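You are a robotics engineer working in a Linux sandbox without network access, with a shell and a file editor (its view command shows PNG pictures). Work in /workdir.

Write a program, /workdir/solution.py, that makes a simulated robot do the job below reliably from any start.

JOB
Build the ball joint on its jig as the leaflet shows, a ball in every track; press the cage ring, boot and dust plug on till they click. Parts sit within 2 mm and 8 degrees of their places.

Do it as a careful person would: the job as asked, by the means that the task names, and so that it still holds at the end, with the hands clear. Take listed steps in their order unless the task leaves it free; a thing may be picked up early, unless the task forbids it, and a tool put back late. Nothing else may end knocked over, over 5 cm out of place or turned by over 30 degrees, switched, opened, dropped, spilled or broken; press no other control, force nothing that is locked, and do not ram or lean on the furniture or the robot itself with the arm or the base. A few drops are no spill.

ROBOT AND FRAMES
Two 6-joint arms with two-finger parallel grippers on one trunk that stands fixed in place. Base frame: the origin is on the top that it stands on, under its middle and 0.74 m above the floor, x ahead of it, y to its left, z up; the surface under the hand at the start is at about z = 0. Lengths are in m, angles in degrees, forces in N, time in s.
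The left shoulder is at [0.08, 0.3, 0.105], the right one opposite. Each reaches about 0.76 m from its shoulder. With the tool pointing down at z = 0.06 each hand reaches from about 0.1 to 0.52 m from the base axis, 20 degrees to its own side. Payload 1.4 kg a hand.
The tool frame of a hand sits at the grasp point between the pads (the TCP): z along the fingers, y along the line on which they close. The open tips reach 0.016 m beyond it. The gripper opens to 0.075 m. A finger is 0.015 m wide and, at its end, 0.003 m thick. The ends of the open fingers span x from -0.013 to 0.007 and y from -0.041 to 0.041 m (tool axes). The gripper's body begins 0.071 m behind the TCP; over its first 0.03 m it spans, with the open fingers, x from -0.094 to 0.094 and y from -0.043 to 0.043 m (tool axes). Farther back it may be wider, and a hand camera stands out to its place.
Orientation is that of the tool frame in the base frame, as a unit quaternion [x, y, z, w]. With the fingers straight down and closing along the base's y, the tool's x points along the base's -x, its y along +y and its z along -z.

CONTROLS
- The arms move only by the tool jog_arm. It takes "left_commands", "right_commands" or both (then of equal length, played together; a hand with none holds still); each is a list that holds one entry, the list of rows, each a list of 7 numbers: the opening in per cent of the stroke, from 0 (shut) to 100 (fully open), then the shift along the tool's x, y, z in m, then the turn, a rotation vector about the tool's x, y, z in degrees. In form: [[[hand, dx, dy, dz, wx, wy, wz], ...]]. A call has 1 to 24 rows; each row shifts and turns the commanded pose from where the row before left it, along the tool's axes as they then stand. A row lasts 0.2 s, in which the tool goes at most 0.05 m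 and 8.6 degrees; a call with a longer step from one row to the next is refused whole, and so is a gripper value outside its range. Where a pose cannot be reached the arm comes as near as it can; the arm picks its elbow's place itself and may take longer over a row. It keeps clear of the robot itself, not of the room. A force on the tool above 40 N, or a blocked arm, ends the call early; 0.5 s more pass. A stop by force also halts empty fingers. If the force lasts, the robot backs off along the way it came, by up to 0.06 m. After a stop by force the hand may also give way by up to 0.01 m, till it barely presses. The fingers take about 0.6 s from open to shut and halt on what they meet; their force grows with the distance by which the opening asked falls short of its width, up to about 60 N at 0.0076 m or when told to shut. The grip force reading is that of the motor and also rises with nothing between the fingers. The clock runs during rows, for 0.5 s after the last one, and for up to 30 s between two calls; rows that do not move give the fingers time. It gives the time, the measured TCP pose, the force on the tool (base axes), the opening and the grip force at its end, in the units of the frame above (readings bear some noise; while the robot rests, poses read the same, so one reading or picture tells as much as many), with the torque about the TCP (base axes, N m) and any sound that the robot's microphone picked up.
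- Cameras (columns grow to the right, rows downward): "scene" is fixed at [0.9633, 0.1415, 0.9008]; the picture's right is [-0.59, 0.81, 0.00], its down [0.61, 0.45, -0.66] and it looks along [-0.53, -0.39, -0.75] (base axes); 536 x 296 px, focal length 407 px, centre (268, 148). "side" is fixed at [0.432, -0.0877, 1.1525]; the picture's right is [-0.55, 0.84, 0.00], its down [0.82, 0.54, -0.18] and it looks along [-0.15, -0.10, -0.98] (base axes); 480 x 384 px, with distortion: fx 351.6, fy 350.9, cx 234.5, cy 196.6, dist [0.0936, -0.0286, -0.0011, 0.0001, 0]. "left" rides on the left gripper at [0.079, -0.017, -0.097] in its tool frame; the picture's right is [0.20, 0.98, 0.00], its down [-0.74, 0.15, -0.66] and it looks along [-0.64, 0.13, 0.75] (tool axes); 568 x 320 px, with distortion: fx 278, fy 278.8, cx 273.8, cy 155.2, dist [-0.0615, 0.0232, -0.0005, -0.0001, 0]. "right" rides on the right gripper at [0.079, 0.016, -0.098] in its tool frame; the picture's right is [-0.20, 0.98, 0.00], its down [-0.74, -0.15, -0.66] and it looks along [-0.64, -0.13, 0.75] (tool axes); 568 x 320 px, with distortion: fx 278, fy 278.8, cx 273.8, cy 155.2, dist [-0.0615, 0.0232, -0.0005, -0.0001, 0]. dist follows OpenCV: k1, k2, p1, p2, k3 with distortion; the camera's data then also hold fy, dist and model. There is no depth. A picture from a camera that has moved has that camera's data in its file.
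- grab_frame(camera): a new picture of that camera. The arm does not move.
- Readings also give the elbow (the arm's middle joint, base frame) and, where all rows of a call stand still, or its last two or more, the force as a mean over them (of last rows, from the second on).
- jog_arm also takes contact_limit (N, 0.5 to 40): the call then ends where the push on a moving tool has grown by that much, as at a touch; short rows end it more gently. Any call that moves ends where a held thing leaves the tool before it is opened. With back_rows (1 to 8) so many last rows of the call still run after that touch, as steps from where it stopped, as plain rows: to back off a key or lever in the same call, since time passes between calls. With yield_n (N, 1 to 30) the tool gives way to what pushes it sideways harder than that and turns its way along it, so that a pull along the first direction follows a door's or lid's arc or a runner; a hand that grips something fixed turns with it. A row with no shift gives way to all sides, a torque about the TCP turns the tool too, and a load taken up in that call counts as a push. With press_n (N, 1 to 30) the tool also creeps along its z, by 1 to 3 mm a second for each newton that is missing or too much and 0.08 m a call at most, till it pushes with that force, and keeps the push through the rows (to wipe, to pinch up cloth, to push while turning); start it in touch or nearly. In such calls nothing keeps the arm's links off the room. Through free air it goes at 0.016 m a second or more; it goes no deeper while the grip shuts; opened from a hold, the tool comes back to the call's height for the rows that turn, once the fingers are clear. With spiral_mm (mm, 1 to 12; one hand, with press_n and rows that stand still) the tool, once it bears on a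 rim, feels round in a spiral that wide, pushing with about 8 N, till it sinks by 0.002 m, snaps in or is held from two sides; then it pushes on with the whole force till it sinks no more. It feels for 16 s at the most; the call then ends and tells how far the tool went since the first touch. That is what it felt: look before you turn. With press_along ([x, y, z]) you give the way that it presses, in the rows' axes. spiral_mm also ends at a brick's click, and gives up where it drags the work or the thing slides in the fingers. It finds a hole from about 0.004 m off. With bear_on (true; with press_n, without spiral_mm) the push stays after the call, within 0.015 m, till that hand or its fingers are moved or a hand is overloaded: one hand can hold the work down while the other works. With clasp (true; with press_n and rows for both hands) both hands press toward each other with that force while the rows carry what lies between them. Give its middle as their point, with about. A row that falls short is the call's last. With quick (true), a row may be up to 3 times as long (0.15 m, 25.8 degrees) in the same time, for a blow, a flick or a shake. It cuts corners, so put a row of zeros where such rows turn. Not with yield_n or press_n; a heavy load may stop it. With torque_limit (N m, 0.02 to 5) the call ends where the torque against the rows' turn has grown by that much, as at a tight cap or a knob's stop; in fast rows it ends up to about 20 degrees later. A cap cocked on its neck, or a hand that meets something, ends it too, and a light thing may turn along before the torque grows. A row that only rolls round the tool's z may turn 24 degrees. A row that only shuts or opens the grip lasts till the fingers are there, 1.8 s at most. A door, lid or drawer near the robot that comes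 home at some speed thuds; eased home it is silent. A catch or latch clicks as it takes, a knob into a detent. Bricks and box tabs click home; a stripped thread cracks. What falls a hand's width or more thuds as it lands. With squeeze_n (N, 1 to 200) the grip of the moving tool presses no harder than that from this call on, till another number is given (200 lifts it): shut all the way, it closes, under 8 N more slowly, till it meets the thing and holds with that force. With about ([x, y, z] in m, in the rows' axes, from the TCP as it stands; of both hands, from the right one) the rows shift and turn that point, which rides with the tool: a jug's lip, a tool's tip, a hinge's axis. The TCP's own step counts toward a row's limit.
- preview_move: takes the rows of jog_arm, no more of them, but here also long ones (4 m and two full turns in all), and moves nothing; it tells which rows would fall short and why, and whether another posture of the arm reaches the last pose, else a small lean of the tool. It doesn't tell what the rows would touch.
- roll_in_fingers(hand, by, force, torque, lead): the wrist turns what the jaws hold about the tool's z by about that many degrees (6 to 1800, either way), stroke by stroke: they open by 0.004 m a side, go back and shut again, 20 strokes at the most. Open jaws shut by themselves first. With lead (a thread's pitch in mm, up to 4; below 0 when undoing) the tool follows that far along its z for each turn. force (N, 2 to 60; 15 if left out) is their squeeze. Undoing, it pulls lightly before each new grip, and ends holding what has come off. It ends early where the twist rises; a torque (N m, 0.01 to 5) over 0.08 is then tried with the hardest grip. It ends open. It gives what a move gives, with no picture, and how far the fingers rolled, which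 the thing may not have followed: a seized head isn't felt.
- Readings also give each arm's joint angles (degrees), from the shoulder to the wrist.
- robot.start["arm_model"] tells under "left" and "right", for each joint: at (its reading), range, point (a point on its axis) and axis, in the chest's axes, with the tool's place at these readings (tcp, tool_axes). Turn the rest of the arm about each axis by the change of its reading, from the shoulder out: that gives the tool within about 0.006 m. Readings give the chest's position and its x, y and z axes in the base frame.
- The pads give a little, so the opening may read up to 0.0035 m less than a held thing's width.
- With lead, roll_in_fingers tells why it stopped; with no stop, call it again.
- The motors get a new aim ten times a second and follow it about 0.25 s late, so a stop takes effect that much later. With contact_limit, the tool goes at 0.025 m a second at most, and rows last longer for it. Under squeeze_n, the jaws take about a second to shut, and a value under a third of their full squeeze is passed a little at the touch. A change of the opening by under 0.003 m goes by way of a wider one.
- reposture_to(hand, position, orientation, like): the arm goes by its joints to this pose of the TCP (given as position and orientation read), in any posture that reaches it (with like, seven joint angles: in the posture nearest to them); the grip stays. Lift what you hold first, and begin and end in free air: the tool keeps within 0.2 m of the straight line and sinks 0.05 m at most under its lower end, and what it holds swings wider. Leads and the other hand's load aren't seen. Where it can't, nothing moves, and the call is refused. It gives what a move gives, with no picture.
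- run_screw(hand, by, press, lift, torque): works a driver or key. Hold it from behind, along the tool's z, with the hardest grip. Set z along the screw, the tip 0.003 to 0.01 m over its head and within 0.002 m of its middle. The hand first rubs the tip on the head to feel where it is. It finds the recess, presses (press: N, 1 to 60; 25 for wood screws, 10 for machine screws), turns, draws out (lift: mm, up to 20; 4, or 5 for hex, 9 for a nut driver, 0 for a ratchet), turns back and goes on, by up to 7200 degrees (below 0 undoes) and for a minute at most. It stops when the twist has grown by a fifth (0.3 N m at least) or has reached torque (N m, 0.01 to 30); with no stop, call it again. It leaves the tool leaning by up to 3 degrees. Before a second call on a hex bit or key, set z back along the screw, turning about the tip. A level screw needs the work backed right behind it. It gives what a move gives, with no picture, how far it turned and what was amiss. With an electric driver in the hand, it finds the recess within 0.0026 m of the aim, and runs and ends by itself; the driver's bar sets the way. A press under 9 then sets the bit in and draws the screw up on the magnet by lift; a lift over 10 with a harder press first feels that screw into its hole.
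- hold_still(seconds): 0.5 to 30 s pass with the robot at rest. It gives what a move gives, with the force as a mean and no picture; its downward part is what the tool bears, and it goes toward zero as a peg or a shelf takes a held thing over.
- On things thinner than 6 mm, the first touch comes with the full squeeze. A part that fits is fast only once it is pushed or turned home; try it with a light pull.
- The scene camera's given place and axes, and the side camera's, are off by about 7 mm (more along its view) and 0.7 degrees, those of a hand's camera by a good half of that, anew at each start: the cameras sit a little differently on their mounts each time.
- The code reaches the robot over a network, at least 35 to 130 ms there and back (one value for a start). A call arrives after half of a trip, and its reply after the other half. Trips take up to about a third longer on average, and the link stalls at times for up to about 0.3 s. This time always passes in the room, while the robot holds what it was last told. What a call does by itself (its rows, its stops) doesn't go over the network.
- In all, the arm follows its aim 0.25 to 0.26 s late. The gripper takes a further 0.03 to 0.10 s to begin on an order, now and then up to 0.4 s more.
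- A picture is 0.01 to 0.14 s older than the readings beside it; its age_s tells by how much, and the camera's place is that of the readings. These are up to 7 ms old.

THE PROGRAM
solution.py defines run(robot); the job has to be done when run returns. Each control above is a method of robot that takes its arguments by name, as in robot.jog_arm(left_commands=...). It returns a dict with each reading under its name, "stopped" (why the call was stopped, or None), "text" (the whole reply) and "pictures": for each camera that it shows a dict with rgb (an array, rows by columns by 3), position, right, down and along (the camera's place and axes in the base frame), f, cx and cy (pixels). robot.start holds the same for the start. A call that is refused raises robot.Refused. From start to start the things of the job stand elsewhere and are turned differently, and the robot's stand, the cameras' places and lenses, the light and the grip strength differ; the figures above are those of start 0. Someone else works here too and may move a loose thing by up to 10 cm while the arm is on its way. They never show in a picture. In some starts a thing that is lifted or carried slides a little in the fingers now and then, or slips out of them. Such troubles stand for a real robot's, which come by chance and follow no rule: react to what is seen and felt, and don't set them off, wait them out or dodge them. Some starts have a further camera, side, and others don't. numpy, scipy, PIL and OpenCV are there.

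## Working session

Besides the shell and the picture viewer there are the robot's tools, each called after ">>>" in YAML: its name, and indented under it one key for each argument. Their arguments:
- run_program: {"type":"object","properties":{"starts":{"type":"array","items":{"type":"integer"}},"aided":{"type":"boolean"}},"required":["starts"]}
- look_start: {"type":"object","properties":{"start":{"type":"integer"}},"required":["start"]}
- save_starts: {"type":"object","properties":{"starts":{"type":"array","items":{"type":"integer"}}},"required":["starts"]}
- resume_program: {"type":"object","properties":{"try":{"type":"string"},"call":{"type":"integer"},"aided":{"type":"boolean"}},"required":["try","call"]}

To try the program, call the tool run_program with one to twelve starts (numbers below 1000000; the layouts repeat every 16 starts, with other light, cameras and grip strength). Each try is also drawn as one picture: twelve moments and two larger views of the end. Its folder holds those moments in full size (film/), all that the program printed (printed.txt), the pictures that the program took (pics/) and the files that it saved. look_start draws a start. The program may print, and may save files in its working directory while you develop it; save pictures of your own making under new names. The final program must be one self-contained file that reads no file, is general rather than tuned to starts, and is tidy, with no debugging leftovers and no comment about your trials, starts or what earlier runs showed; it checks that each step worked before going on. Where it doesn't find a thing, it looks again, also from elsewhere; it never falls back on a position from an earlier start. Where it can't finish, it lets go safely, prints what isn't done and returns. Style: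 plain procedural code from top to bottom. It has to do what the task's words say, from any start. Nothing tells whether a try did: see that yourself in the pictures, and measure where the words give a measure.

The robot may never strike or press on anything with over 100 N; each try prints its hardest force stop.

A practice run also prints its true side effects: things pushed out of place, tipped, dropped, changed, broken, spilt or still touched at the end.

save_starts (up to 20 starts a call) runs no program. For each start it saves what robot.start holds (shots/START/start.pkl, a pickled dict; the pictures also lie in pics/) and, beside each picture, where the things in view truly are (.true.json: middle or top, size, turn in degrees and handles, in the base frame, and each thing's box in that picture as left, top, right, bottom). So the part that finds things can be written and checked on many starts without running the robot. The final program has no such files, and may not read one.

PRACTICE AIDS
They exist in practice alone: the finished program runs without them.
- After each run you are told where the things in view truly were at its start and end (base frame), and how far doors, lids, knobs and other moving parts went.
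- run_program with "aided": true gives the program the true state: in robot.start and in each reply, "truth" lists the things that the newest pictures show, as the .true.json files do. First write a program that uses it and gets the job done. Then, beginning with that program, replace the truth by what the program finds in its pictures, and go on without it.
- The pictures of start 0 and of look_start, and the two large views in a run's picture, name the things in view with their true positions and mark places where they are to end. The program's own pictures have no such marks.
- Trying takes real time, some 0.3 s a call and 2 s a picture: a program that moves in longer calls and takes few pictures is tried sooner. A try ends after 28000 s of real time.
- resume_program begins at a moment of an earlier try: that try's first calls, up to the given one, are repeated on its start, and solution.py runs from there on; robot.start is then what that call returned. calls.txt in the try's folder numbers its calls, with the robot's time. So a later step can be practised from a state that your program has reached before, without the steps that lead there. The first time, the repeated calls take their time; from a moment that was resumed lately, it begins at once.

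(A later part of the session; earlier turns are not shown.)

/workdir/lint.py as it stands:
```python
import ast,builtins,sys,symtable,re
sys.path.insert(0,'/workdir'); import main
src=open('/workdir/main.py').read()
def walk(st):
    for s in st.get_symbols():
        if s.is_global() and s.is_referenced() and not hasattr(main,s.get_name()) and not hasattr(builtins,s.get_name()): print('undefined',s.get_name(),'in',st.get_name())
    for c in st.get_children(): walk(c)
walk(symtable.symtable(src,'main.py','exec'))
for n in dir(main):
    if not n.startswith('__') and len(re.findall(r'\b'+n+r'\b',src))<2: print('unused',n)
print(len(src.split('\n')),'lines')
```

View /workdir/tmp/m1.png

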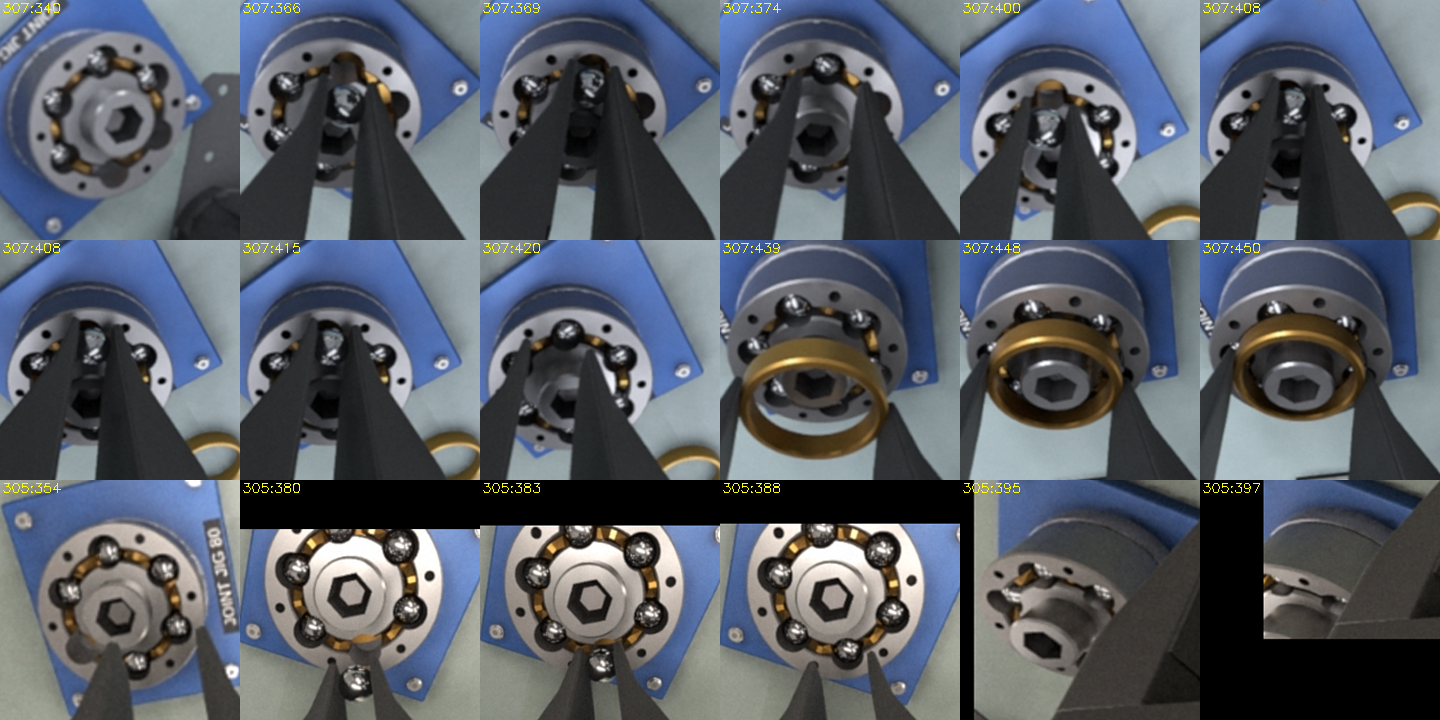

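>>> run_program:
  starts: [320,322,324,326,328,330,335,337,342,351,353,367]

```text
start 320: the program ran to its end; ended at 658 s after 569 calls; force stops 0; side effects: none; picture: runs/041_start320/film.png
truly, at the start (base frame, m): outer race middle [0.179, -0.026, 0.013], turned -32.0 degrees; ball cage middle [0.103, 0.092, 0.009], turned 113.0 degrees; inner race middle [0.482, -0.084, 0.017], turned 26.0 degrees; steel ball middle [0.535, -0.151, 0.008], turned 123.0 degrees; steel ball middle [0.637, -0.135, 0.008], turned 61.0 degrees; cage ring middle [0.207, -0.194, 0.006], turned 121.0 degrees; rubber boot middle [0.454, 0.085, 0.035], turned -126.0 degrees; dust plug middle [0.386, -0.139, 0.015], turned -134.0 degrees; ball holder middle [0.565, -0.037, 0.005], turned 0.0 degrees; stepped jaw middle [0.719, 0.083, 0.012], turned 3.0 degrees; stepped jaw middle [0.719, 0.027, 0.012], turned -6.0 degrees; stepped jaw middle [0.719, -0.033, 0.012], turned 4.0 degrees
truly, at the end (base frame, m): outer race middle [0.33, -0.017, 0.033], turned 0.0 degrees; ball cage middle [0.33, -0.017, 0.034], turned 60.0 degrees; inner race middle [0.33, -0.017, 0.042], turned 61.0 degrees; cage ring middle [0.33, -0.017, 0.05], turned 76.0 degrees; rubber boot middle [0.33, -0.017, 0.074], turned -138.0 degrees; dust plug middle [0.33, -0.017, 0.113], turned -118.0 degrees; roller middle [-0.112, -0.172, 0.016], turned 0.0 degrees
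trying again: the fingers missed the ball
trying again: the ball is not where it was seen
the ball joint is built

start 322: the program ran to its end; ended at 519 s after 494 calls; force stops 0; side effects: none; picture: runs/041_start322/film.png
truly, at the start (base frame, m): outer race middle [0.179, 0.531, 0.013], turned 73.0 degrees; ball cage middle [0.16, 0.213, 0.009], turned -130.0 degrees; inner race middle [0.411, 0.57, 0.017], turned 141.0 degrees; steel ball middle [0.288, 0.12, 0.008], turned 92.0 degrees; steel ball middle [0.344, 0.342, 0.008], turned 113.0 degrees; steel ball middle [0.425, -0.1, 0.008], turned -112.0 degrees; steel ball middle [0.167, 0.084, 0.008], turned -171.0 degrees; steel ball middle [0.556, 0.029, 0.008], turned 111.0 degrees; steel ball middle [0.238, 0.299, 0.018], turned 31.0 degrees; cage ring middle [0.369, 0.136, 0.006], turned -82.0 degrees; rubber boot middle [0.393, 0.028, 0.035], turned -180.0 degrees; dust plug middle [0.136, 0.403, 0.015], turned -168.0 degrees; leaflet middle [0.569, 0.285, 0.133], turned -85.0 degrees; stepped jaw middle [0.383, -0.119, 0.012], turned -87.0 degrees; stepped jaw middle [0.327, -0.119, 0.012], turned -96.0 degrees; leaflet middle [0.617, -0.4, 0.133], turned -90.0 degrees
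truly, at the end (base frame, m): outer race middle [0.283, 0.27, 0.033], turned 30.0 degrees; ball cage middle [0.283, 0.27, 0.034], turned 151.0 degrees; inner race middle [0.283, 0.27, 0.042], turned 90.0 degrees; steel ball middle [0.26, 0.256, 0.036], turned 140.0 degrees; steel ball middle [0.307, 0.283, 0.036], turned -66.0 degrees; steel ball middle [0.283, 0.242, 0.036], turned 9.0 degrees; steel ball middle [0.284, 0.298, 0.036], turned 176.0 degrees; cage ring middle [0.283, 0.27, 0.05], turned -68.0 degrees; rubber boot middle [0.283, 0.27, 0.074], turned -151.0 degrees; dust plug middle [0.283, 0.27, 0.113], turned 61.0 degrees; stepped jaw middle [0.383, -0.119, 0.012], turned -87.0 degrees; stepped jaw middle [0.327, -0.119, 0.012], turned -96.0 degrees; leaflet middle [0.617, -0.4, 0.133], turned -90.0 degrees; stepped jaw middle [0.267, -0.119, 0.012], turned -86.0 degrees; roller middle [0.128, 0.712, 0.016], turned -90.0 degrees; probe cradle middle [0.408, -0.552, 0.018], turned -87.0 degrees
the ball joint is built

start 324: the program ran to its end; ended at 550 s after 498 calls; force stops 0; side effects: none; picture: runs/041_start324/film.png
truly, at the start (base frame, m): outer race middle [0.098, -0.084, 0.013], turned -90.0 degrees; ball cage middle [0.139, 0.101, 0.009], turned 56.0 degrees; inner race middle [0.239, 0.03, 0.017], turned -27.0 degrees; steel ball middle [0.338, -0.2, 0.008], turned -160.0 degrees; steel ball middle [0.261, -0.231, 0.008], turned 9.0 degrees; steel ball middle [0.325, 0.013, 0.008], turned 35.0 degrees; steel ball middle [0.252, -0.145, 0.018], turned -10.0 degrees; steel ball middle [0.329, -0.041, 0.008], turned -176.0 degrees; steel ball middle [0.149, -0.269, 0.008], turned -2.0 degrees; cage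 ring middle [0.127, -0.207, 0.006], turned 52.0 degrees; rubber boot middle [0.457, -0.146, 0.035], turned -43.0 degrees; dust plug middle [-0.012, 0.099, 0.015], turned 140.0 degrees; ball holder middle [0.373, -0.284, 0.005], turned -45.0 degrees; stepped jaw middle [0.485, -0.39, 0.012], turned -41.0 degrees; stepped jaw middle [0.527, -0.347, 0.012], turned -51.0 degrees; stepped jaw middle [0.567, -0.308, 0.012], turned -42.0 degrees
truly, at the end (base frame, m): outer race middle [0.222, -0.104, 0.033], turned -105.0 degrees; ball cage middle [0.222, -0.104, 0.034], turned 74.0 degrees; inner race middle [0.221, -0.104, 0.042], turned -45.0 degrees; steel ball middle [0.195, -0.111, 0.036], turned -158.0 degrees; steel ball middle [0.202, -0.085, 0.036], turned -50.0 degrees; steel ball middle [0.229, -0.077, 0.036], turned -31.0 degrees; steel ball middle [0.241, -0.123, 0.036], turned -9.0 degrees; steel ball middle [0.215, -0.131, 0.036], turned 156.0 degrees; steel ball middle [0.248, -0.097, 0.036], turned 57.0 degrees; cage ring middle [0.222, -0.104, 0.05], turned 38.0 degrees; rubber boot middle [0.222, -0.104, 0.074], turned -13.0 degrees; dust plug middle [0.222, -0.104, 0.113], turned 122.0 degrees; ball holder middle [0.373, -0.284, 0.005], turned -45.0 degrees; stepped jaw middle [0.485, -0.39, 0.012], turned -41.0 degrees; stepped jaw middle [0.527, -0.347, 0.012], turned -51.0 degrees; leaflet middle [0.521, 0.055, 0.133], turned -45.0 degrees
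trying again: there is no clear way for the dust plug
trying again: there is no clear way for the dust plug
the ball joint is built

start 326: the program ran to its end; ended at 677 s after 562 calls; force stops 0; side effects: none; picture: runs/041_start326/film.png
truly, at the start (base frame, m): outer race middle [0.22, 0.473, 0.013], turned 157.0 degrees; ball cage middle [0.429, 0.049, 0.009], turned 180.0 degrees; inner race middle [0.176, 0.129, 0.017], turned -66.0 degrees; steel ball middle [0.306, 0.12, 0.018], turned 99.0 degrees; steel ball middle [0.231, 0.188, 0.018], turned 39.0 degrees; steel ball middle [0.411, -0.165, 0.008], turned -121.0 degrees; steel ball middle [0.118, 0.128, 0.008], turned 133.0 degrees; steel ball middle [0.33, 0.2, 0.018], turned -14.0 degrees; steel ball middle [0.382, 0.108, 0.008], turned -16.0 degrees; cage ring middle [0.406, 0.164, 0.006], turned -88.0 degrees; rubber boot middle [0.323, 0.036, 0.035], turned 180.0 degrees; dust plug middle [0.316, 0.402, 0.015], turned -179.0 degrees; stepped jaw middle [0.383, -0.219, 0.012], turned -87.0 degrees; stepped jaw middle [0.327, -0.219, 0.012], turned -96.0 degrees; stepped jaw middle [0.267, -0.219, 0.012], turned -86.0 degrees; leaflet middle [0.59, 0.073, 0.133], turned -90.0 degrees
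truly, at the end (base frame, m): outer race middle [0.283, 0.17, 0.033], turned 30.0 degrees; ball cage middle [0.283, 0.17, 0.034], turned 151.0 degrees; inner race middle [0.283, 0.17, 0.042], turned -90.0 degrees; steel ball middle [0.259, 0.157, 0.036], turned 159.0 degrees; steel ball middle [0.283, 0.198, 0.036], turned -55.0 degrees; steel ball middle [0.283, 0.142, 0.036], turned -92.0 degrees; steel ball middle [0.307, 0.156, 0.036], turned 173.0 degrees; steel ball middle [0.307, 0.184, 0.036], turned -80.0 degrees; steel ball middle [0.259, 0.184, 0.036], turned -108.0 degrees; cage ring middle [0.283, 0.17, 0.05], turned -145.0 degrees; rubber boot middle [0.283, 0.17, 0.074], turned -164.0 degrees; dust plug middle [0.283, 0.17, 0.113], turned 121.0 degrees; roller middle [0.128, 0.612, 0.016], turned -90.0 degrees; roller middle [0.128, 0.645, 0.016], turned -90.0 degrees; thumb nut middle [0.253, 0.645, 0.007], turned -180.0 degrees; setting ring middle [0.266, -0.67, 0.013], turned 180.0 degrees
trying again: the ball cage is not where it was seen
trying again: the ball cage is not where it was seen
the ball joint is built

start 328: the program ran to its end; ended at 598 s after 533 calls; force stops 0; side effects: none; picture: runs/041_start328/film.png
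truly, at the start (base frame, m): outer race middle [0.383, -0.222, 0.013], turned 5.0 degrees; ball cage middle [0.339, 0.08, 0.009], turned 68.0 degrees; inner race middle [0.124, 0.037, 0.017], turned -96.0 degrees; steel ball middle [0.192, 0.144, 0.008], turned 162.0 degrees; steel ball middle [0.575, -0.237, 0.008], turned 51.0 degrees; steel ball middle [0.483, -0.097, 0.008], turned -9.0 degrees; steel ball middle [0.472, 0.0, 0.008], turned 78.0 degrees; steel ball middle [0.639, -0.027, 0.008], turned 162.0 degrees; steel ball middle [0.43, 0.007, 0.008], turned 80.0 degrees; cage ring middle [0.197, -0.128, 0.006], turned 165.0 degrees; rubber boot middle [0.548, 0.096, 0.035], turned -135.0 degrees; dust plug middle [0.231, -0.039, 0.015], turned -112.0 degrees; leaflet middle [0.463, 0.321, 0.133], turned -9.0 degrees; ball holder middle [0.565, -0.037, 0.005], turned 0.0 degrees; stepped jaw middle [0.719, 0.083, 0.012], turned 3.0 degrees; stepped jaw middle [0.719, 0.027, 0.012], turned -6.0 degrees
truly, at the end (base frame, m): outer race middle [0.33, -0.017, 0.033], turned 60.0 degrees; ball cage middle [0.33, -0.017, 0.034], turned 58.0 degrees; inner race middle [0.33, -0.017, 0.042], turned -120.0 degrees; steel ball middle [0.317, 0.007, 0.036], turned 25.0 degrees; steel ball middle [0.357, -0.017, 0.036], turned 57.0 degrees; steel ball middle [0.303, -0.017, 0.036], turned -40.0 degrees; steel ball middle [0.344, -0.041, 0.036], turned -14.0 degrees; steel ball middle [0.344, 0.006, 0.036], turned -131.0 degrees; steel ball middle [0.316, -0.041, 0.036], turned 153.0 degrees; cage ring middle [0.33, -0.017, 0.05], turned 147.0 degrees; rubber boot middle [0.33, -0.017, 0.074], turned -165.0 degrees; dust plug middle [0.33, -0.017, 0.113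], turned -82.0 degrees; leaflet middle [0.463, 0.321, 0.133], turned -9.0 degrees; roller middle [-0.112, -0.172, 0.016], turned 0.0 degrees
the ball joint is built

start 330: the program ran to its end; ended at 592 s after 487 calls; force stops 0; side effects: none; picture: runs/041_start330/film.png
truly, at the start (base frame, m): outer race middle [0.118, 0.072, 0.013], turned -47.0 degrees; ball cage middle [0.387, 0.195, 0.009], turned 6.0 degrees; inner race middle [0.199, 0.203, 0.017], turned -150.0 degrees; steel ball middle [0.228, -0.255, 0.008], turned 176.0 degrees; steel ball middle [0.521, -0.24, 0.008], turned -145.0 degrees; steel ball middle [0.105, -0.055, 0.008], turned -165.0 degrees; steel ball middle [0.481, -0.268, 0.008], turned 83.0 degrees; steel ball middle [0.298, 0.183, 0.008], turned -136.0 degrees; steel ball middle [0.26, 0.175, 0.008], turned 93.0 degrees; cage ring middle [0.409, 0.104, 0.006], turned 34.0 degrees; rubber boot middle [0.415, -0.153, 0.035], turned -1.0 degrees; dust plug middle [0.211, 0.331, 0.015], turned 68.0 degrees; stepped jaw middle [0.383, -0.319, 0.012], turned -87.0 degrees; stepped jaw middle [0.327, -0.319, 0.012], turned -96.0 degrees; stepped jaw middle [0.267, -0.319, 0.012], turned -86.0 degrees; ball holder middle [0.263, -0.165, 0.005], turned -90.0 degrees
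truly, at the end (base frame, m): outer race middle [0.283, 0.07, 0.033], turned -90.0 degrees; ball cage middle [0.283, 0.07, 0.034], turned 30.0 degrees; inner race middle [0.283, 0.07, 0.042], turned 150.0 degrees; steel ball middle [0.283, 0.043, 0.036], turned -101.0 degrees; steel ball middle [0.307, 0.056, 0.036], turned 91.0 degrees; steel ball middle [0.259, 0.056, 0.036], turned -59.0 degrees; steel ball middle [0.307, 0.083, 0.036], turned -149.0 degrees; steel ball middle [0.283, 0.097, 0.036], turned 150.0 degrees; steel ball middle [0.259, 0.083, 0.036], turned 37.0 degrees; cage ring middle [0.283, 0.07, 0.05], turned 3.0 degrees; rubber boot middle [0.283, 0.07, 0.074], turned 28.0 degrees; dust plug middle [0.283, 0.07, 0.113], turned -34.0 degrees; roller middle [0.128, 0.512, 0.016], turned -90.0 degrees; roller middle [0.128, 0.545, 0.016], turned -90.0 degrees; roller middle [0.128, 0.578, 0.016], turned -90.0 degrees; roller rest middle [0.128, 0.578, 0.01], turned -90.0 degrees
trying again: the outer race is not where it was seen
the ball joint is built

start 335: the program ran to its end; ended at 615 s after 548 calls; force stops 0; side effects: none; picture: runs/041_start335/film.png
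truly, at the start (base frame, m): outer race middle [0.138, -0.089, 0.013], turned 79.0 degrees; ball cage middle [0.34, -0.249, 0.009], turned -149.0 degrees; inner race middle [0.469, 0.022, 0.017], turned 168.0 degrees; steel ball middle [0.649, -0.136, 0.008], turned -124.0 degrees; steel ball middle [0.479, -0.085, 0.008], turned 93.0 degrees; steel ball middle [0.383, -0.047, 0.018], turned -68.0 degrees; steel ball middle [0.665, -0.185, 0.008], turned -160.0 degrees; steel ball middle [0.429, -0.035, 0.008], turned 26.0 degrees; steel ball middle [0.543, 0.058, 0.008], turned -63.0 degrees; cage ring middle [0.132, 0.053, 0.006], turned -158.0 degrees; rubber boot middle [0.345, 0.133, 0.035], turned -161.0 degrees; dust plug middle [0.334, -0.165, 0.015], turned -166.0 degrees; leaflet middle [0.353, 0.348, 0.133], turned -2.0 degrees; ball holder middle [0.565, -0.037, 0.005], turned 0.0 degrees; stepped jaw middle [0.719, -0.033, 0.012], turned 4.0 degrees
truly, at the end (base frame, m): outer race middle [0.33, -0.017, 0.033], turned 120.0 degrees; ball cage middle [0.329, -0.017, 0.034], turned -120.0 degrees; inner race middle [0.33, -0.017, 0.042], turned 180.0 degrees; steel ball middle [0.358, -0.017, 0.036], turned -130.0 degrees; steel ball middle [0.344, -0.041, 0.036], turned -158.0 degrees; steel ball middle [0.302, -0.017, 0.036], turned 27.0 degrees; steel ball middle [0.316, 0.007, 0.036], turned -44.0 degrees; steel ball middle [0.316, -0.041, 0.036], turned 71.0 degrees; steel ball middle [0.344, 0.007, 0.036], turned -129.0 degrees; cage ring middle [0.329, -0.017, 0.05], turned 158.0 degrees; rubber boot middle [0.33, -0.017, 0.074], turned -175.0 degrees; dust plug middle [0.33, -0.017, 0.113], turned -149.0 degrees; leaflet middle [0.353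, 0.348, 0.133], turned -2.0 degrees; roller middle [-0.112, -0.172, 0.016], turned 0.0 degrees
the ball joint is built

start 337: the program ran to its end; ended at 532 s after 516 calls; force stops 0; side effects: none; picture: runs/041_start337/film.png
truly, at the start (base frame, m): outer race middle [0.197, -0.002, 0.013], turned 140.0 degrees; ball cage middle [0.339, -0.053, 0.009], turned -164.0 degrees; inner race middle [0.441, -0.232, 0.017], turned -17.0 degrees; steel ball middle [0.44, -0.448, 0.008], turned 44.0 degrees; steel ball middle [0.369, -0.268, 0.008], turned -80.0 degrees; steel ball middle [0.241, -0.352, 0.008], turned 172.0 degrees; steel ball middle [0.35, -0.487, 0.008], turned -80.0 degrees; steel ball middle [0.393, -0.138, 0.008], turned 104.0 degrees; steel ball middle [0.194, -0.212, 0.008], turned -97.0 degrees; cage ring middle [0.469, -0.124, 0.006], turned -161.0 degrees; rubber boot middle [0.578, -0.293, 0.035], turned 130.0 degrees; dust plug middle [0.142, 0.058, 0.015], turned 128.0 degrees; ball holder middle [0.444, -0.355, 0.005], turned -45.0 degrees; stepped jaw middle [0.556, -0.461, 0.012], turned -41.0 degrees; stepped jaw middle [0.598, -0.418, 0.012], turned -51.0 degrees; stepped jaw middle [0.638, -0.378, 0.012], turned -42.0 degrees
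truly, at the end (base frame, m): outer race middle [0.292, -0.175, 0.033], turned 135.0 degrees; ball cage middle [0.292, -0.174, 0.034], turned -166.0 degrees; inner race middle [0.292, -0.175, 0.042], turned 15.0 degrees; steel ball middle [0.318, -0.167, 0.036], turned 121.0 degrees; steel ball middle [0.299, -0.148, 0.036], turned -10.0 degrees; steel ball middle [0.273, -0.155, 0.036], turned 143.0 degrees; steel ball middle [0.311, -0.194, 0.036], turned -96.0 degrees; steel ball middle [0.285, -0.202, 0.036], turned 176.0 degrees; steel ball middle [0.266, -0.182, 0.036], turned -178.0 degrees; cage ring middle [0.292, -0.174, 0.05], turned 163.0 degrees; rubber boot middle [0.292, -0.175, 0.074], turned 160.0 degrees; dust plug middle [0.292, -0.175, 0.113], turned 69.0 degrees; ball holder middle [0.444, -0.355, 0.005], turned -45.0 degrees; leaflet middle [0.538, 0.02, 0.133], turned -45.0 degrees; stepped jaw middle [0.556, -0.461, 0.012], turned -41.0 degrees; stepped jaw middle [0.598, -0.418, 0.012], turned -51.0 degrees
the ball joint is built

start 342: the program ran to its end; ended at 624 s after 544 calls; force stops 0; side effects: none; picture: runs/041_start342/film.png
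truly, at the start (base frame, m): outer race middle [0.22, 0.473, 0.013], turned 157.0 degrees; ball cage middle [0.429, 0.049, 0.009], turned 180.0 degrees; inner race middle [0.176, 0.129, 0.017], turned -66.0 degrees; steel ball middle [0.306, 0.12, 0.018], turned 99.0 degrees; steel ball middle [0.231, 0.188, 0.018], turned 39.0 degrees; steel ball middle [0.411, -0.165, 0.008], turned -121.0 degrees; steel ball middle [0.118, 0.128, 0.008], turned 133.0 degrees; steel ball middle [0.33, 0.2, 0.018], turned -14.0 degrees; steel ball middle [0.382, 0.108, 0.008], turned -16.0 degrees; cage ring middle [0.406, 0.164, 0.006], turned -88.0 degrees; rubber boot middle [0.323, 0.036, 0.035], turned 180.0 degrees; dust plug middle [0.316, 0.402, 0.015], turned -179.0 degrees; stepped jaw middle [0.383, -0.219, 0.012], turned -87.0 degrees; stepped jaw middle [0.327, -0.219, 0.012], turned -96.0 degrees; stepped jaw middle [0.267, -0.219, 0.012], turned -86.0 degrees; leaflet middle [0.59, 0.073, 0.133], turned -90.0 degrees
truly, at the end (base frame, m): outer race middle [0.283, 0.17, 0.033], turned 90.0 degrees; ball cage middle [0.283, 0.17, 0.034], turned 150.0 degrees; inner race middle [0.283, 0.17, 0.042], turned -90.0 degrees; steel ball middle [0.307, 0.183, 0.036], turned 174.0 degrees; steel ball middle [0.259, 0.156, 0.036], turned 86.0 degrees; steel ball middle [0.283, 0.143, 0.036], turned -91.0 degrees; steel ball middle [0.306, 0.156, 0.036], turned 161.0 degrees; steel ball middle [0.283, 0.197, 0.036], turned -153.0 degrees; steel ball middle [0.259, 0.184, 0.036], turned -106.0 degrees; cage ring middle [0.283, 0.17, 0.05], turned -100.0 degrees; rubber boot middle [0.283, 0.17, 0.074], turned -164.0 degrees; dust plug middle [0.283, 0.17, 0.113],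 turned 123.0 degrees; roller middle [0.128, 0.612, 0.016], turned -90.0 degrees; roller middle [0.128, 0.645, 0.016], turned -90.0 degrees; thumb nut middle [0.253, 0.645, 0.007], turned -180.0 degrees; roller middle [0.128, 0.678, 0.016], turned -90.0 degrees
trying again: the cage ring is not where it was seen
the ball joint is built

start 351: the program ran to its end; ended at 640 s after 546 calls; force stops 0; side effects: none; picture: runs/041_start351/film.png
truly, at the start (base frame, m): outer race middle [0.138, -0.089, 0.013], turned 79.0 degrees; ball cage middle [0.34, -0.249, 0.009], turned -149.0 degrees; inner race middle [0.469, 0.022, 0.017], turned 168.0 degrees; steel ball middle [0.649, -0.136, 0.008], turned -124.0 degrees; steel ball middle [0.479, -0.085, 0.008], turned 93.0 degrees; steel ball middle [0.383, -0.047, 0.018], turned -68.0 degrees; steel ball middle [0.665, -0.185, 0.008], turned -160.0 degrees; steel ball middle [0.429, -0.035, 0.008], turned 26.0 degrees; steel ball middle [0.543, 0.058, 0.008], turned -63.0 degrees; cage ring middle [0.132, 0.053, 0.006], turned -158.0 degrees; rubber boot middle [0.345, 0.133, 0.035], turned -161.0 degrees; dust plug middle [0.334, -0.165, 0.015], turned -166.0 degrees; leaflet middle [0.353, 0.348, 0.133], turned -1.0 degrees; ball holder middle [0.565, -0.037, 0.005], turned 0.0 degrees; stepped jaw middle [0.719, -0.033, 0.012], turned 4.0 degrees
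truly, at the end (base frame, m): outer race middle [0.33, -0.017, 0.033], turned 120.0 degrees; ball cage middle [0.33, -0.017, 0.034], turned -120.0 degrees; inner race middle [0.33, -0.017, 0.042], turned 120.0 degrees; steel ball middle [0.357, -0.016, 0.036], turned -137.0 degrees; steel ball middle [0.344, -0.041, 0.036], turned 176.0 degrees; steel ball middle [0.303, -0.017, 0.036], turned 31.0 degrees; steel ball middle [0.317, 0.007, 0.036], turned -32.0 degrees; steel ball middle [0.316, -0.041, 0.036], turned 49.0 degrees; steel ball middle [0.344, 0.007, 0.036], turned 33.0 degrees; cage ring middle [0.33, -0.017, 0.05], turned 163.0 degrees; rubber boot middle [0.33, -0.017, 0.074], turned -164.0 degrees; dust plug middle [0.33, -0.017, 0.113], turned -150.0 degrees; leaflet middle [0.353, 0.348, 0.133], turned -1.0 degrees; roller middle [-0.112, -0.172, 0.016], turned 0.0 degrees
trying again: the inner race is not where it was seen
the ball joint is built

start 353: the program ran to its end; ended at 534 s after 485 calls; force stops 0; side effects: none; picture: runs/041_start353/film.png
truly, at the start (base frame, m): outer race middle [0.197, -0.002, 0.013], turned 140.0 degrees; ball cage middle [0.339, -0.053, 0.009], turned -164.0 degrees; inner race middle [0.441, -0.232, 0.017], turned -17.0 degrees; steel ball middle [0.44, -0.448, 0.008], turned 44.0 degrees; steel ball middle [0.369, -0.268, 0.008], turned -80.0 degrees; steel ball middle [0.241, -0.352, 0.008], turned 172.0 degrees; steel ball middle [0.35, -0.487, 0.008], turned -80.0 degrees; steel ball middle [0.393, -0.138, 0.008], turned 104.0 degrees; steel ball middle [0.194, -0.212, 0.008], turned -97.0 degrees; cage ring middle [0.469, -0.124, 0.006], turned -161.0 degrees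; rubber boot middle [0.578, -0.293, 0.035], turned 130.0 degrees; dust plug middle [0.142, 0.058, 0.015], turned 128.0 degrees; ball holder middle [0.444, -0.355, 0.005], turned -45.0 degrees; stepped jaw middle [0.556, -0.461, 0.012], turned -41.0 degrees; stepped jaw middle [0.598, -0.418, 0.012], turned -51.0 degrees; stepped jaw middle [0.638, -0.378, 0.012], turned -42.0 degrees
truly, at the end (base frame, m): outer race middle [0.292, -0.175, 0.033], turned 135.0 degrees; ball cage middle [0.292, -0.175, 0.034], turned -166.0 degrees; inner race middle [0.292, -0.175, 0.042], turned 15.0 degrees; steel ball middle [0.311, -0.194, 0.036], turned -157.0 degrees; steel ball middle [0.318, -0.168, 0.036], turned -140.0 degrees; steel ball middle [0.3, -0.148, 0.036], turned 59.0 degrees; steel ball middle [0.265, -0.181, 0.036], turned 72.0 degrees; steel ball middle [0.285, -0.202, 0.036], turned -124.0 degrees; cage ring middle [0.292, -0.175, 0.05], turned -140.0 degrees; rubber boot middle [0.292, -0.175, 0.074], turned 161.0 degrees; dust plug middle [0.292, -0.175, 0.114], turned 52.0 degrees; ball holder middle [0.444, -0.355, 0.005], turned -45.0 degrees; leaflet middle [0.538, 0.02, 0.133], turned -45.0 degrees; stepped jaw middle [0.556, -0.461, 0.012], turned -41.0 degrees; stepped jaw middle [0.598, -0.418, 0.012], turned -51.0 degrees; thumb nut middle [-0.065, 0.14, 0.007], turned -135.0 degrees
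trying again: the cage ring did not click
the ball joint is built

start 367: the program ran to its end; ended at 632 s after 568 calls; force stops 0; side effects: none; picture: runs/041_start367/film.png
truly, at the start (base frame, m): outer race middle [0.138, -0.089, 0.013], turned 79.0 degrees; ball cage middle [0.34, -0.249, 0.009], turned -149.0 degrees; inner race middle [0.469, 0.022, 0.017], turned 168.0 degrees; steel ball middle [0.649, -0.136, 0.008], turned -124.0 degrees; steel ball middle [0.479, -0.085, 0.008], turned 93.0 degrees; steel ball middle [0.383, -0.047, 0.018], turned -68.0 degrees; steel ball middle [0.665, -0.185, 0.008], turned -160.0 degrees; steel ball middle [0.429, -0.035, 0.008], turned 26.0 degrees; steel ball middle [0.543, 0.058, 0.008], turned -63.0 degrees; cage ring middle [0.132, 0.053, 0.006], turned -158.0 degrees; rubber boot middle [0.345, 0.133, 0.035], turned -161.0 degrees; dust plug middle [0.334, -0.165, 0.015], turned -166.0 degrees; leaflet middle [0.353, 0.347, 0.133], turned -2.0 degrees; ball holder middle [0.565, -0.037, 0.005], turned 0.0 degrees; stepped jaw middle [0.719, -0.033, 0.012], turned 4.0 degrees
truly, at the end (base frame, m): outer race middle [0.33, -0.017, 0.033], turned 60.0 degrees; ball cage middle [0.33, -0.017, 0.034], turned -120.0 degrees; inner race middle [0.33, -0.017, 0.042], turned 180.0 degrees; steel ball middle [0.357, -0.017, 0.036], turned -130.0 degrees; steel ball middle [0.344, -0.041, 0.036], turned -160.0 degrees; steel ball middle [0.302, -0.017, 0.036], turned 29.0 degrees; steel ball middle [0.316, 0.007, 0.036], turned -36.0 degrees; steel ball middle [0.316, -0.04, 0.036], turned 57.0 degrees; steel ball middle [0.344, 0.007, 0.036], turned 2.0 degrees; cage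 ring middle [0.33, -0.017, 0.05], turned -127.0 degrees; rubber boot middle [0.33, -0.017, 0.074], turned -157.0 degrees; dust plug middle [0.33, -0.017, 0.113], turned -150.0 degrees; leaflet middle [0.353, 0.347, 0.133], turned -2.0 degrees; roller middle [-0.112, -0.172, 0.016], turned 0.0 degrees
trying again: the ball is not where it was seen
the ball joint is built
```

```bash
cd /workdir; for s in 320 322 353; do ls runs/041_start$s/pics/*.png | xargs -n1 basename | tail -45 | tr '\n' ' '; echo; done; python3 count.py 041_start320,0.33,-0.017,500 041_start320,0.33,-0.017,530 041_start322,0.283,0.27,425 041_start322,0.283,0.27,455 041_start353,0.292,-0.175,395
```

```text
412_right.png 418_right.png 425_right.png 430_right.png 435_right.png 439_right.png 443_right.png 445_right.png 448_right.png 451_right.png 455_right.png 462_right.png 469_right.png 476_right.png 478_right.png 482_right.png 486_right.png 491_left.png 493_left.png 497_left.png 500_left.png 503_left.png 506_left.png 509_left.png 513_left.png 516_left.png 518_left.png 521_left.png 527_left.png 537_left.png 544_left.png 549_left.png 551_left.png 556_left.png 562_right.png 564_right.png 566_right.png 572_right.png 578_right.png 587_right.png 594_right.png 601_right.png 608_right.png 610_right.png 617_right.png 
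345_left.png 350_left.png 354_left.png 356_left.png 361_left.png 365_left.png 369_left.png 375_left.png 377_left.png 384_left.png 391_left.png 397_left.png 401_left.png 406_left.png 412_left.png 415_left.png 417_left.png 420_left.png 424_left.png 431_left.png 436_left.png 444_left.png 447_left.png 449_left.png 452_left.png 456_left.png 460_left.png 462_left.png 464_left.png 470_left.png 476_left.png 479_left.png 481_left.png 486_left.png 492_left.png 494_left.png 496_left.png 499_left.png 504_left.png 513_left.png 521_left.png 524_left.png 529_left.png 531_left.png 537_left.png 
313_right.png 319_right.png 325_right.png 330_right.png 335_right.png 338_right.png 343_right.png 345_right.png 354_right.png 361_right.png 368_right.png 373_right.png 378_right.png 385_right.png 387_right.png 389_right.png 395_right.png 400_right.png 406_right.png 408_right.png 418_right.png 422_right.png 424_right.png 429_right.png 435_right.png 437_right.png 439_right.png 443_right.png 448_right.png 453_right.png 464_right.png 472_right.png 479_right.png 486_right.png 488_right.png 492_right.png 498_right.png 503_right.png 505_right.png 507_right.png 511_right.png 516_right.png 521_right.png 523_right.png 529_right.png 
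```

View /workdir/tmp/m1.png

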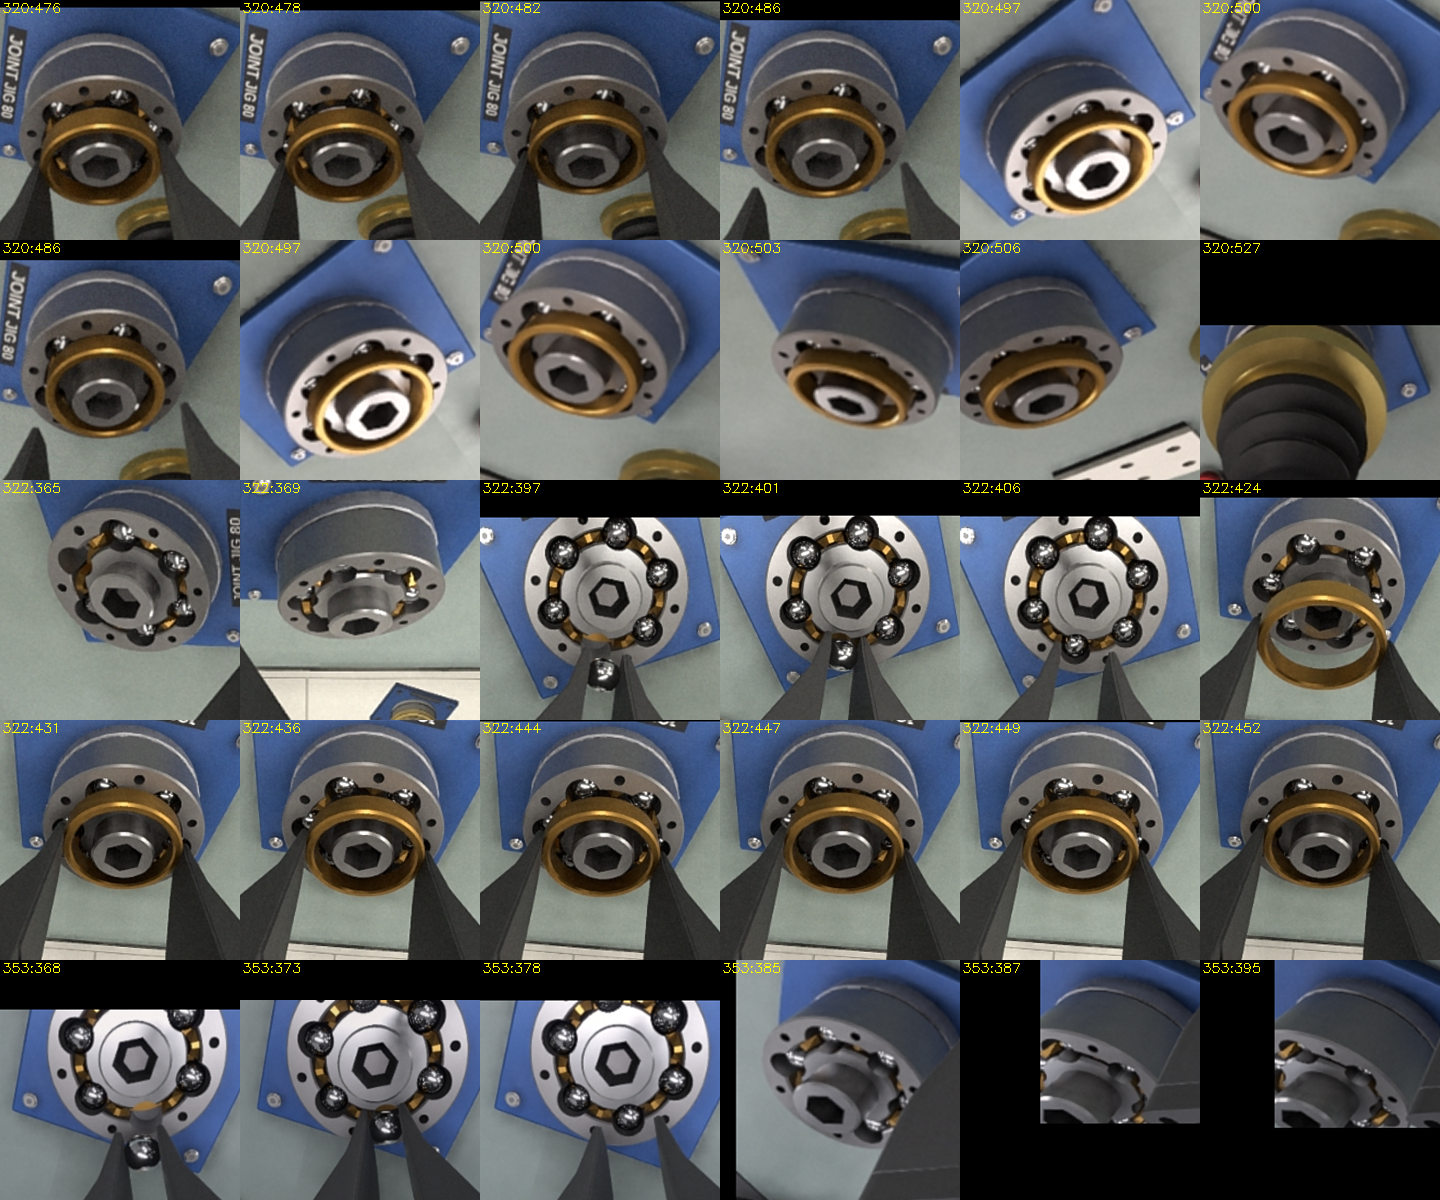

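```bash
cd /workdir; python3 count.py 041_start320,0.33,-0.017,445 041_start320,0.33,-0.017,462 041_start353,0.292,-0.175,345 041_start353,0.292,-0.175,424
```

```text
(no output)
```

View /workdir/tmp/m1.png

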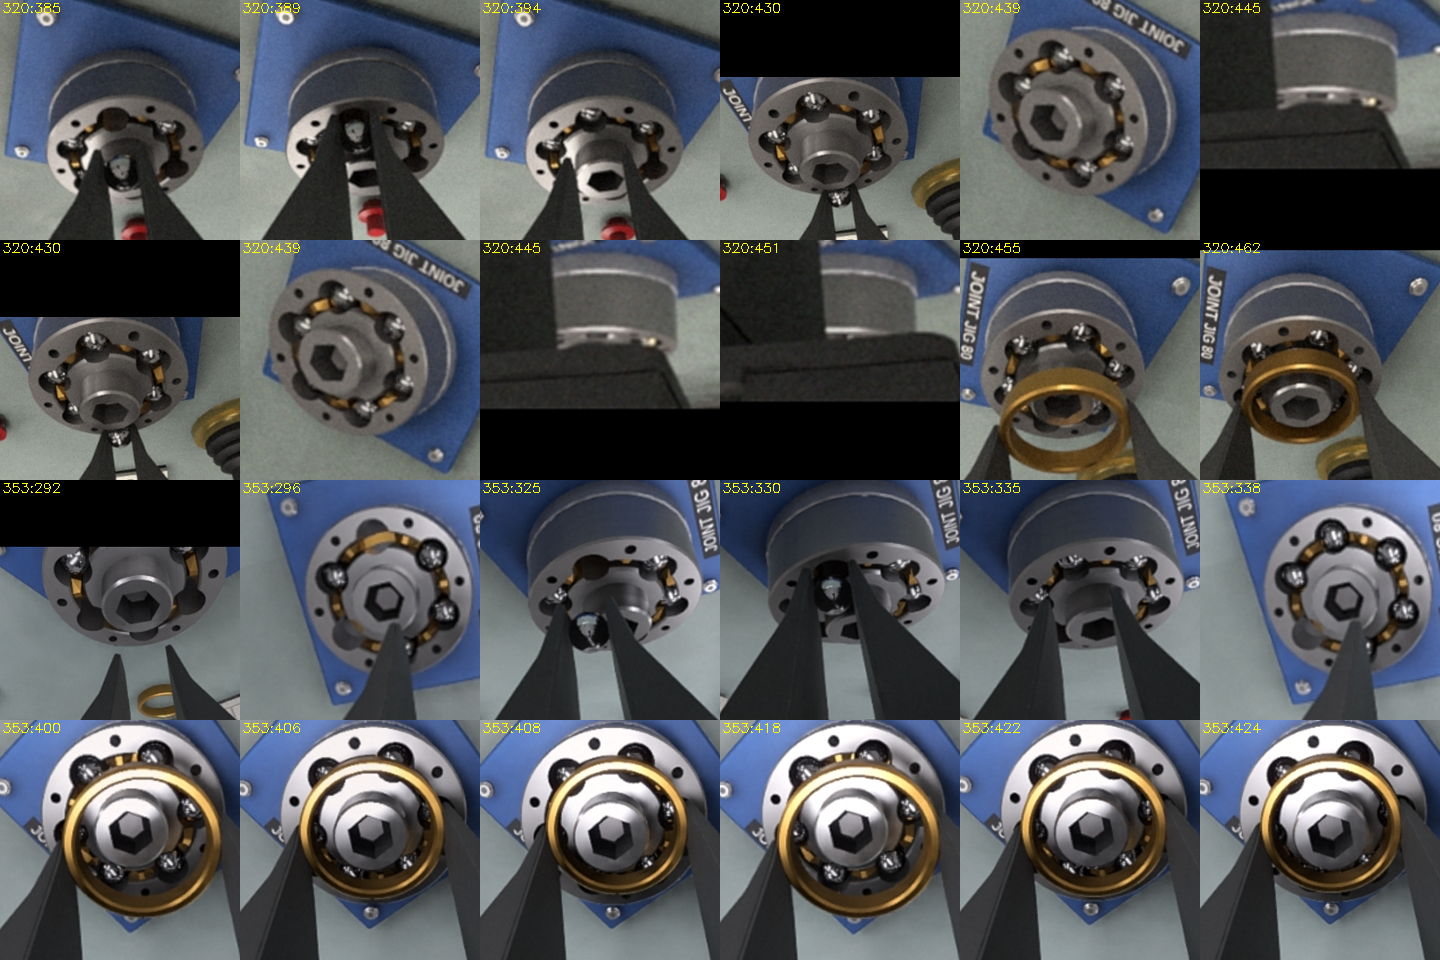

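```bash
cd /workdir; python3 tracks.py 041_start320,0.33,-0.017,-30,430,435,439,455,497,500; python3 lint.py; cmp solution.py runs/041_start320/solution.py && echo "same file as tried"; grep -n "open(\|note(\|truth\|start [0-9]" solution.py | head
```

```text
undefined x in top
undefined y in top
undefined rim in top
2537 lines
same file as tried
```

View /workdir/tmp/m1.png

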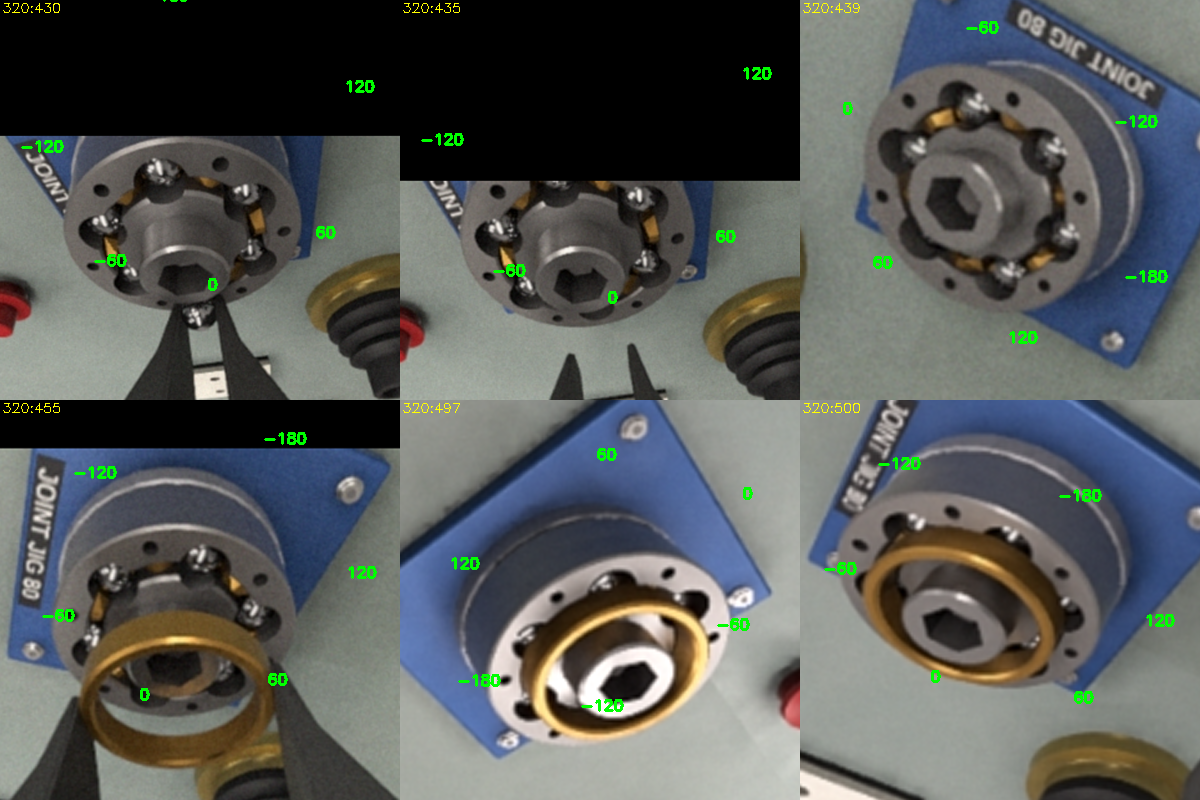

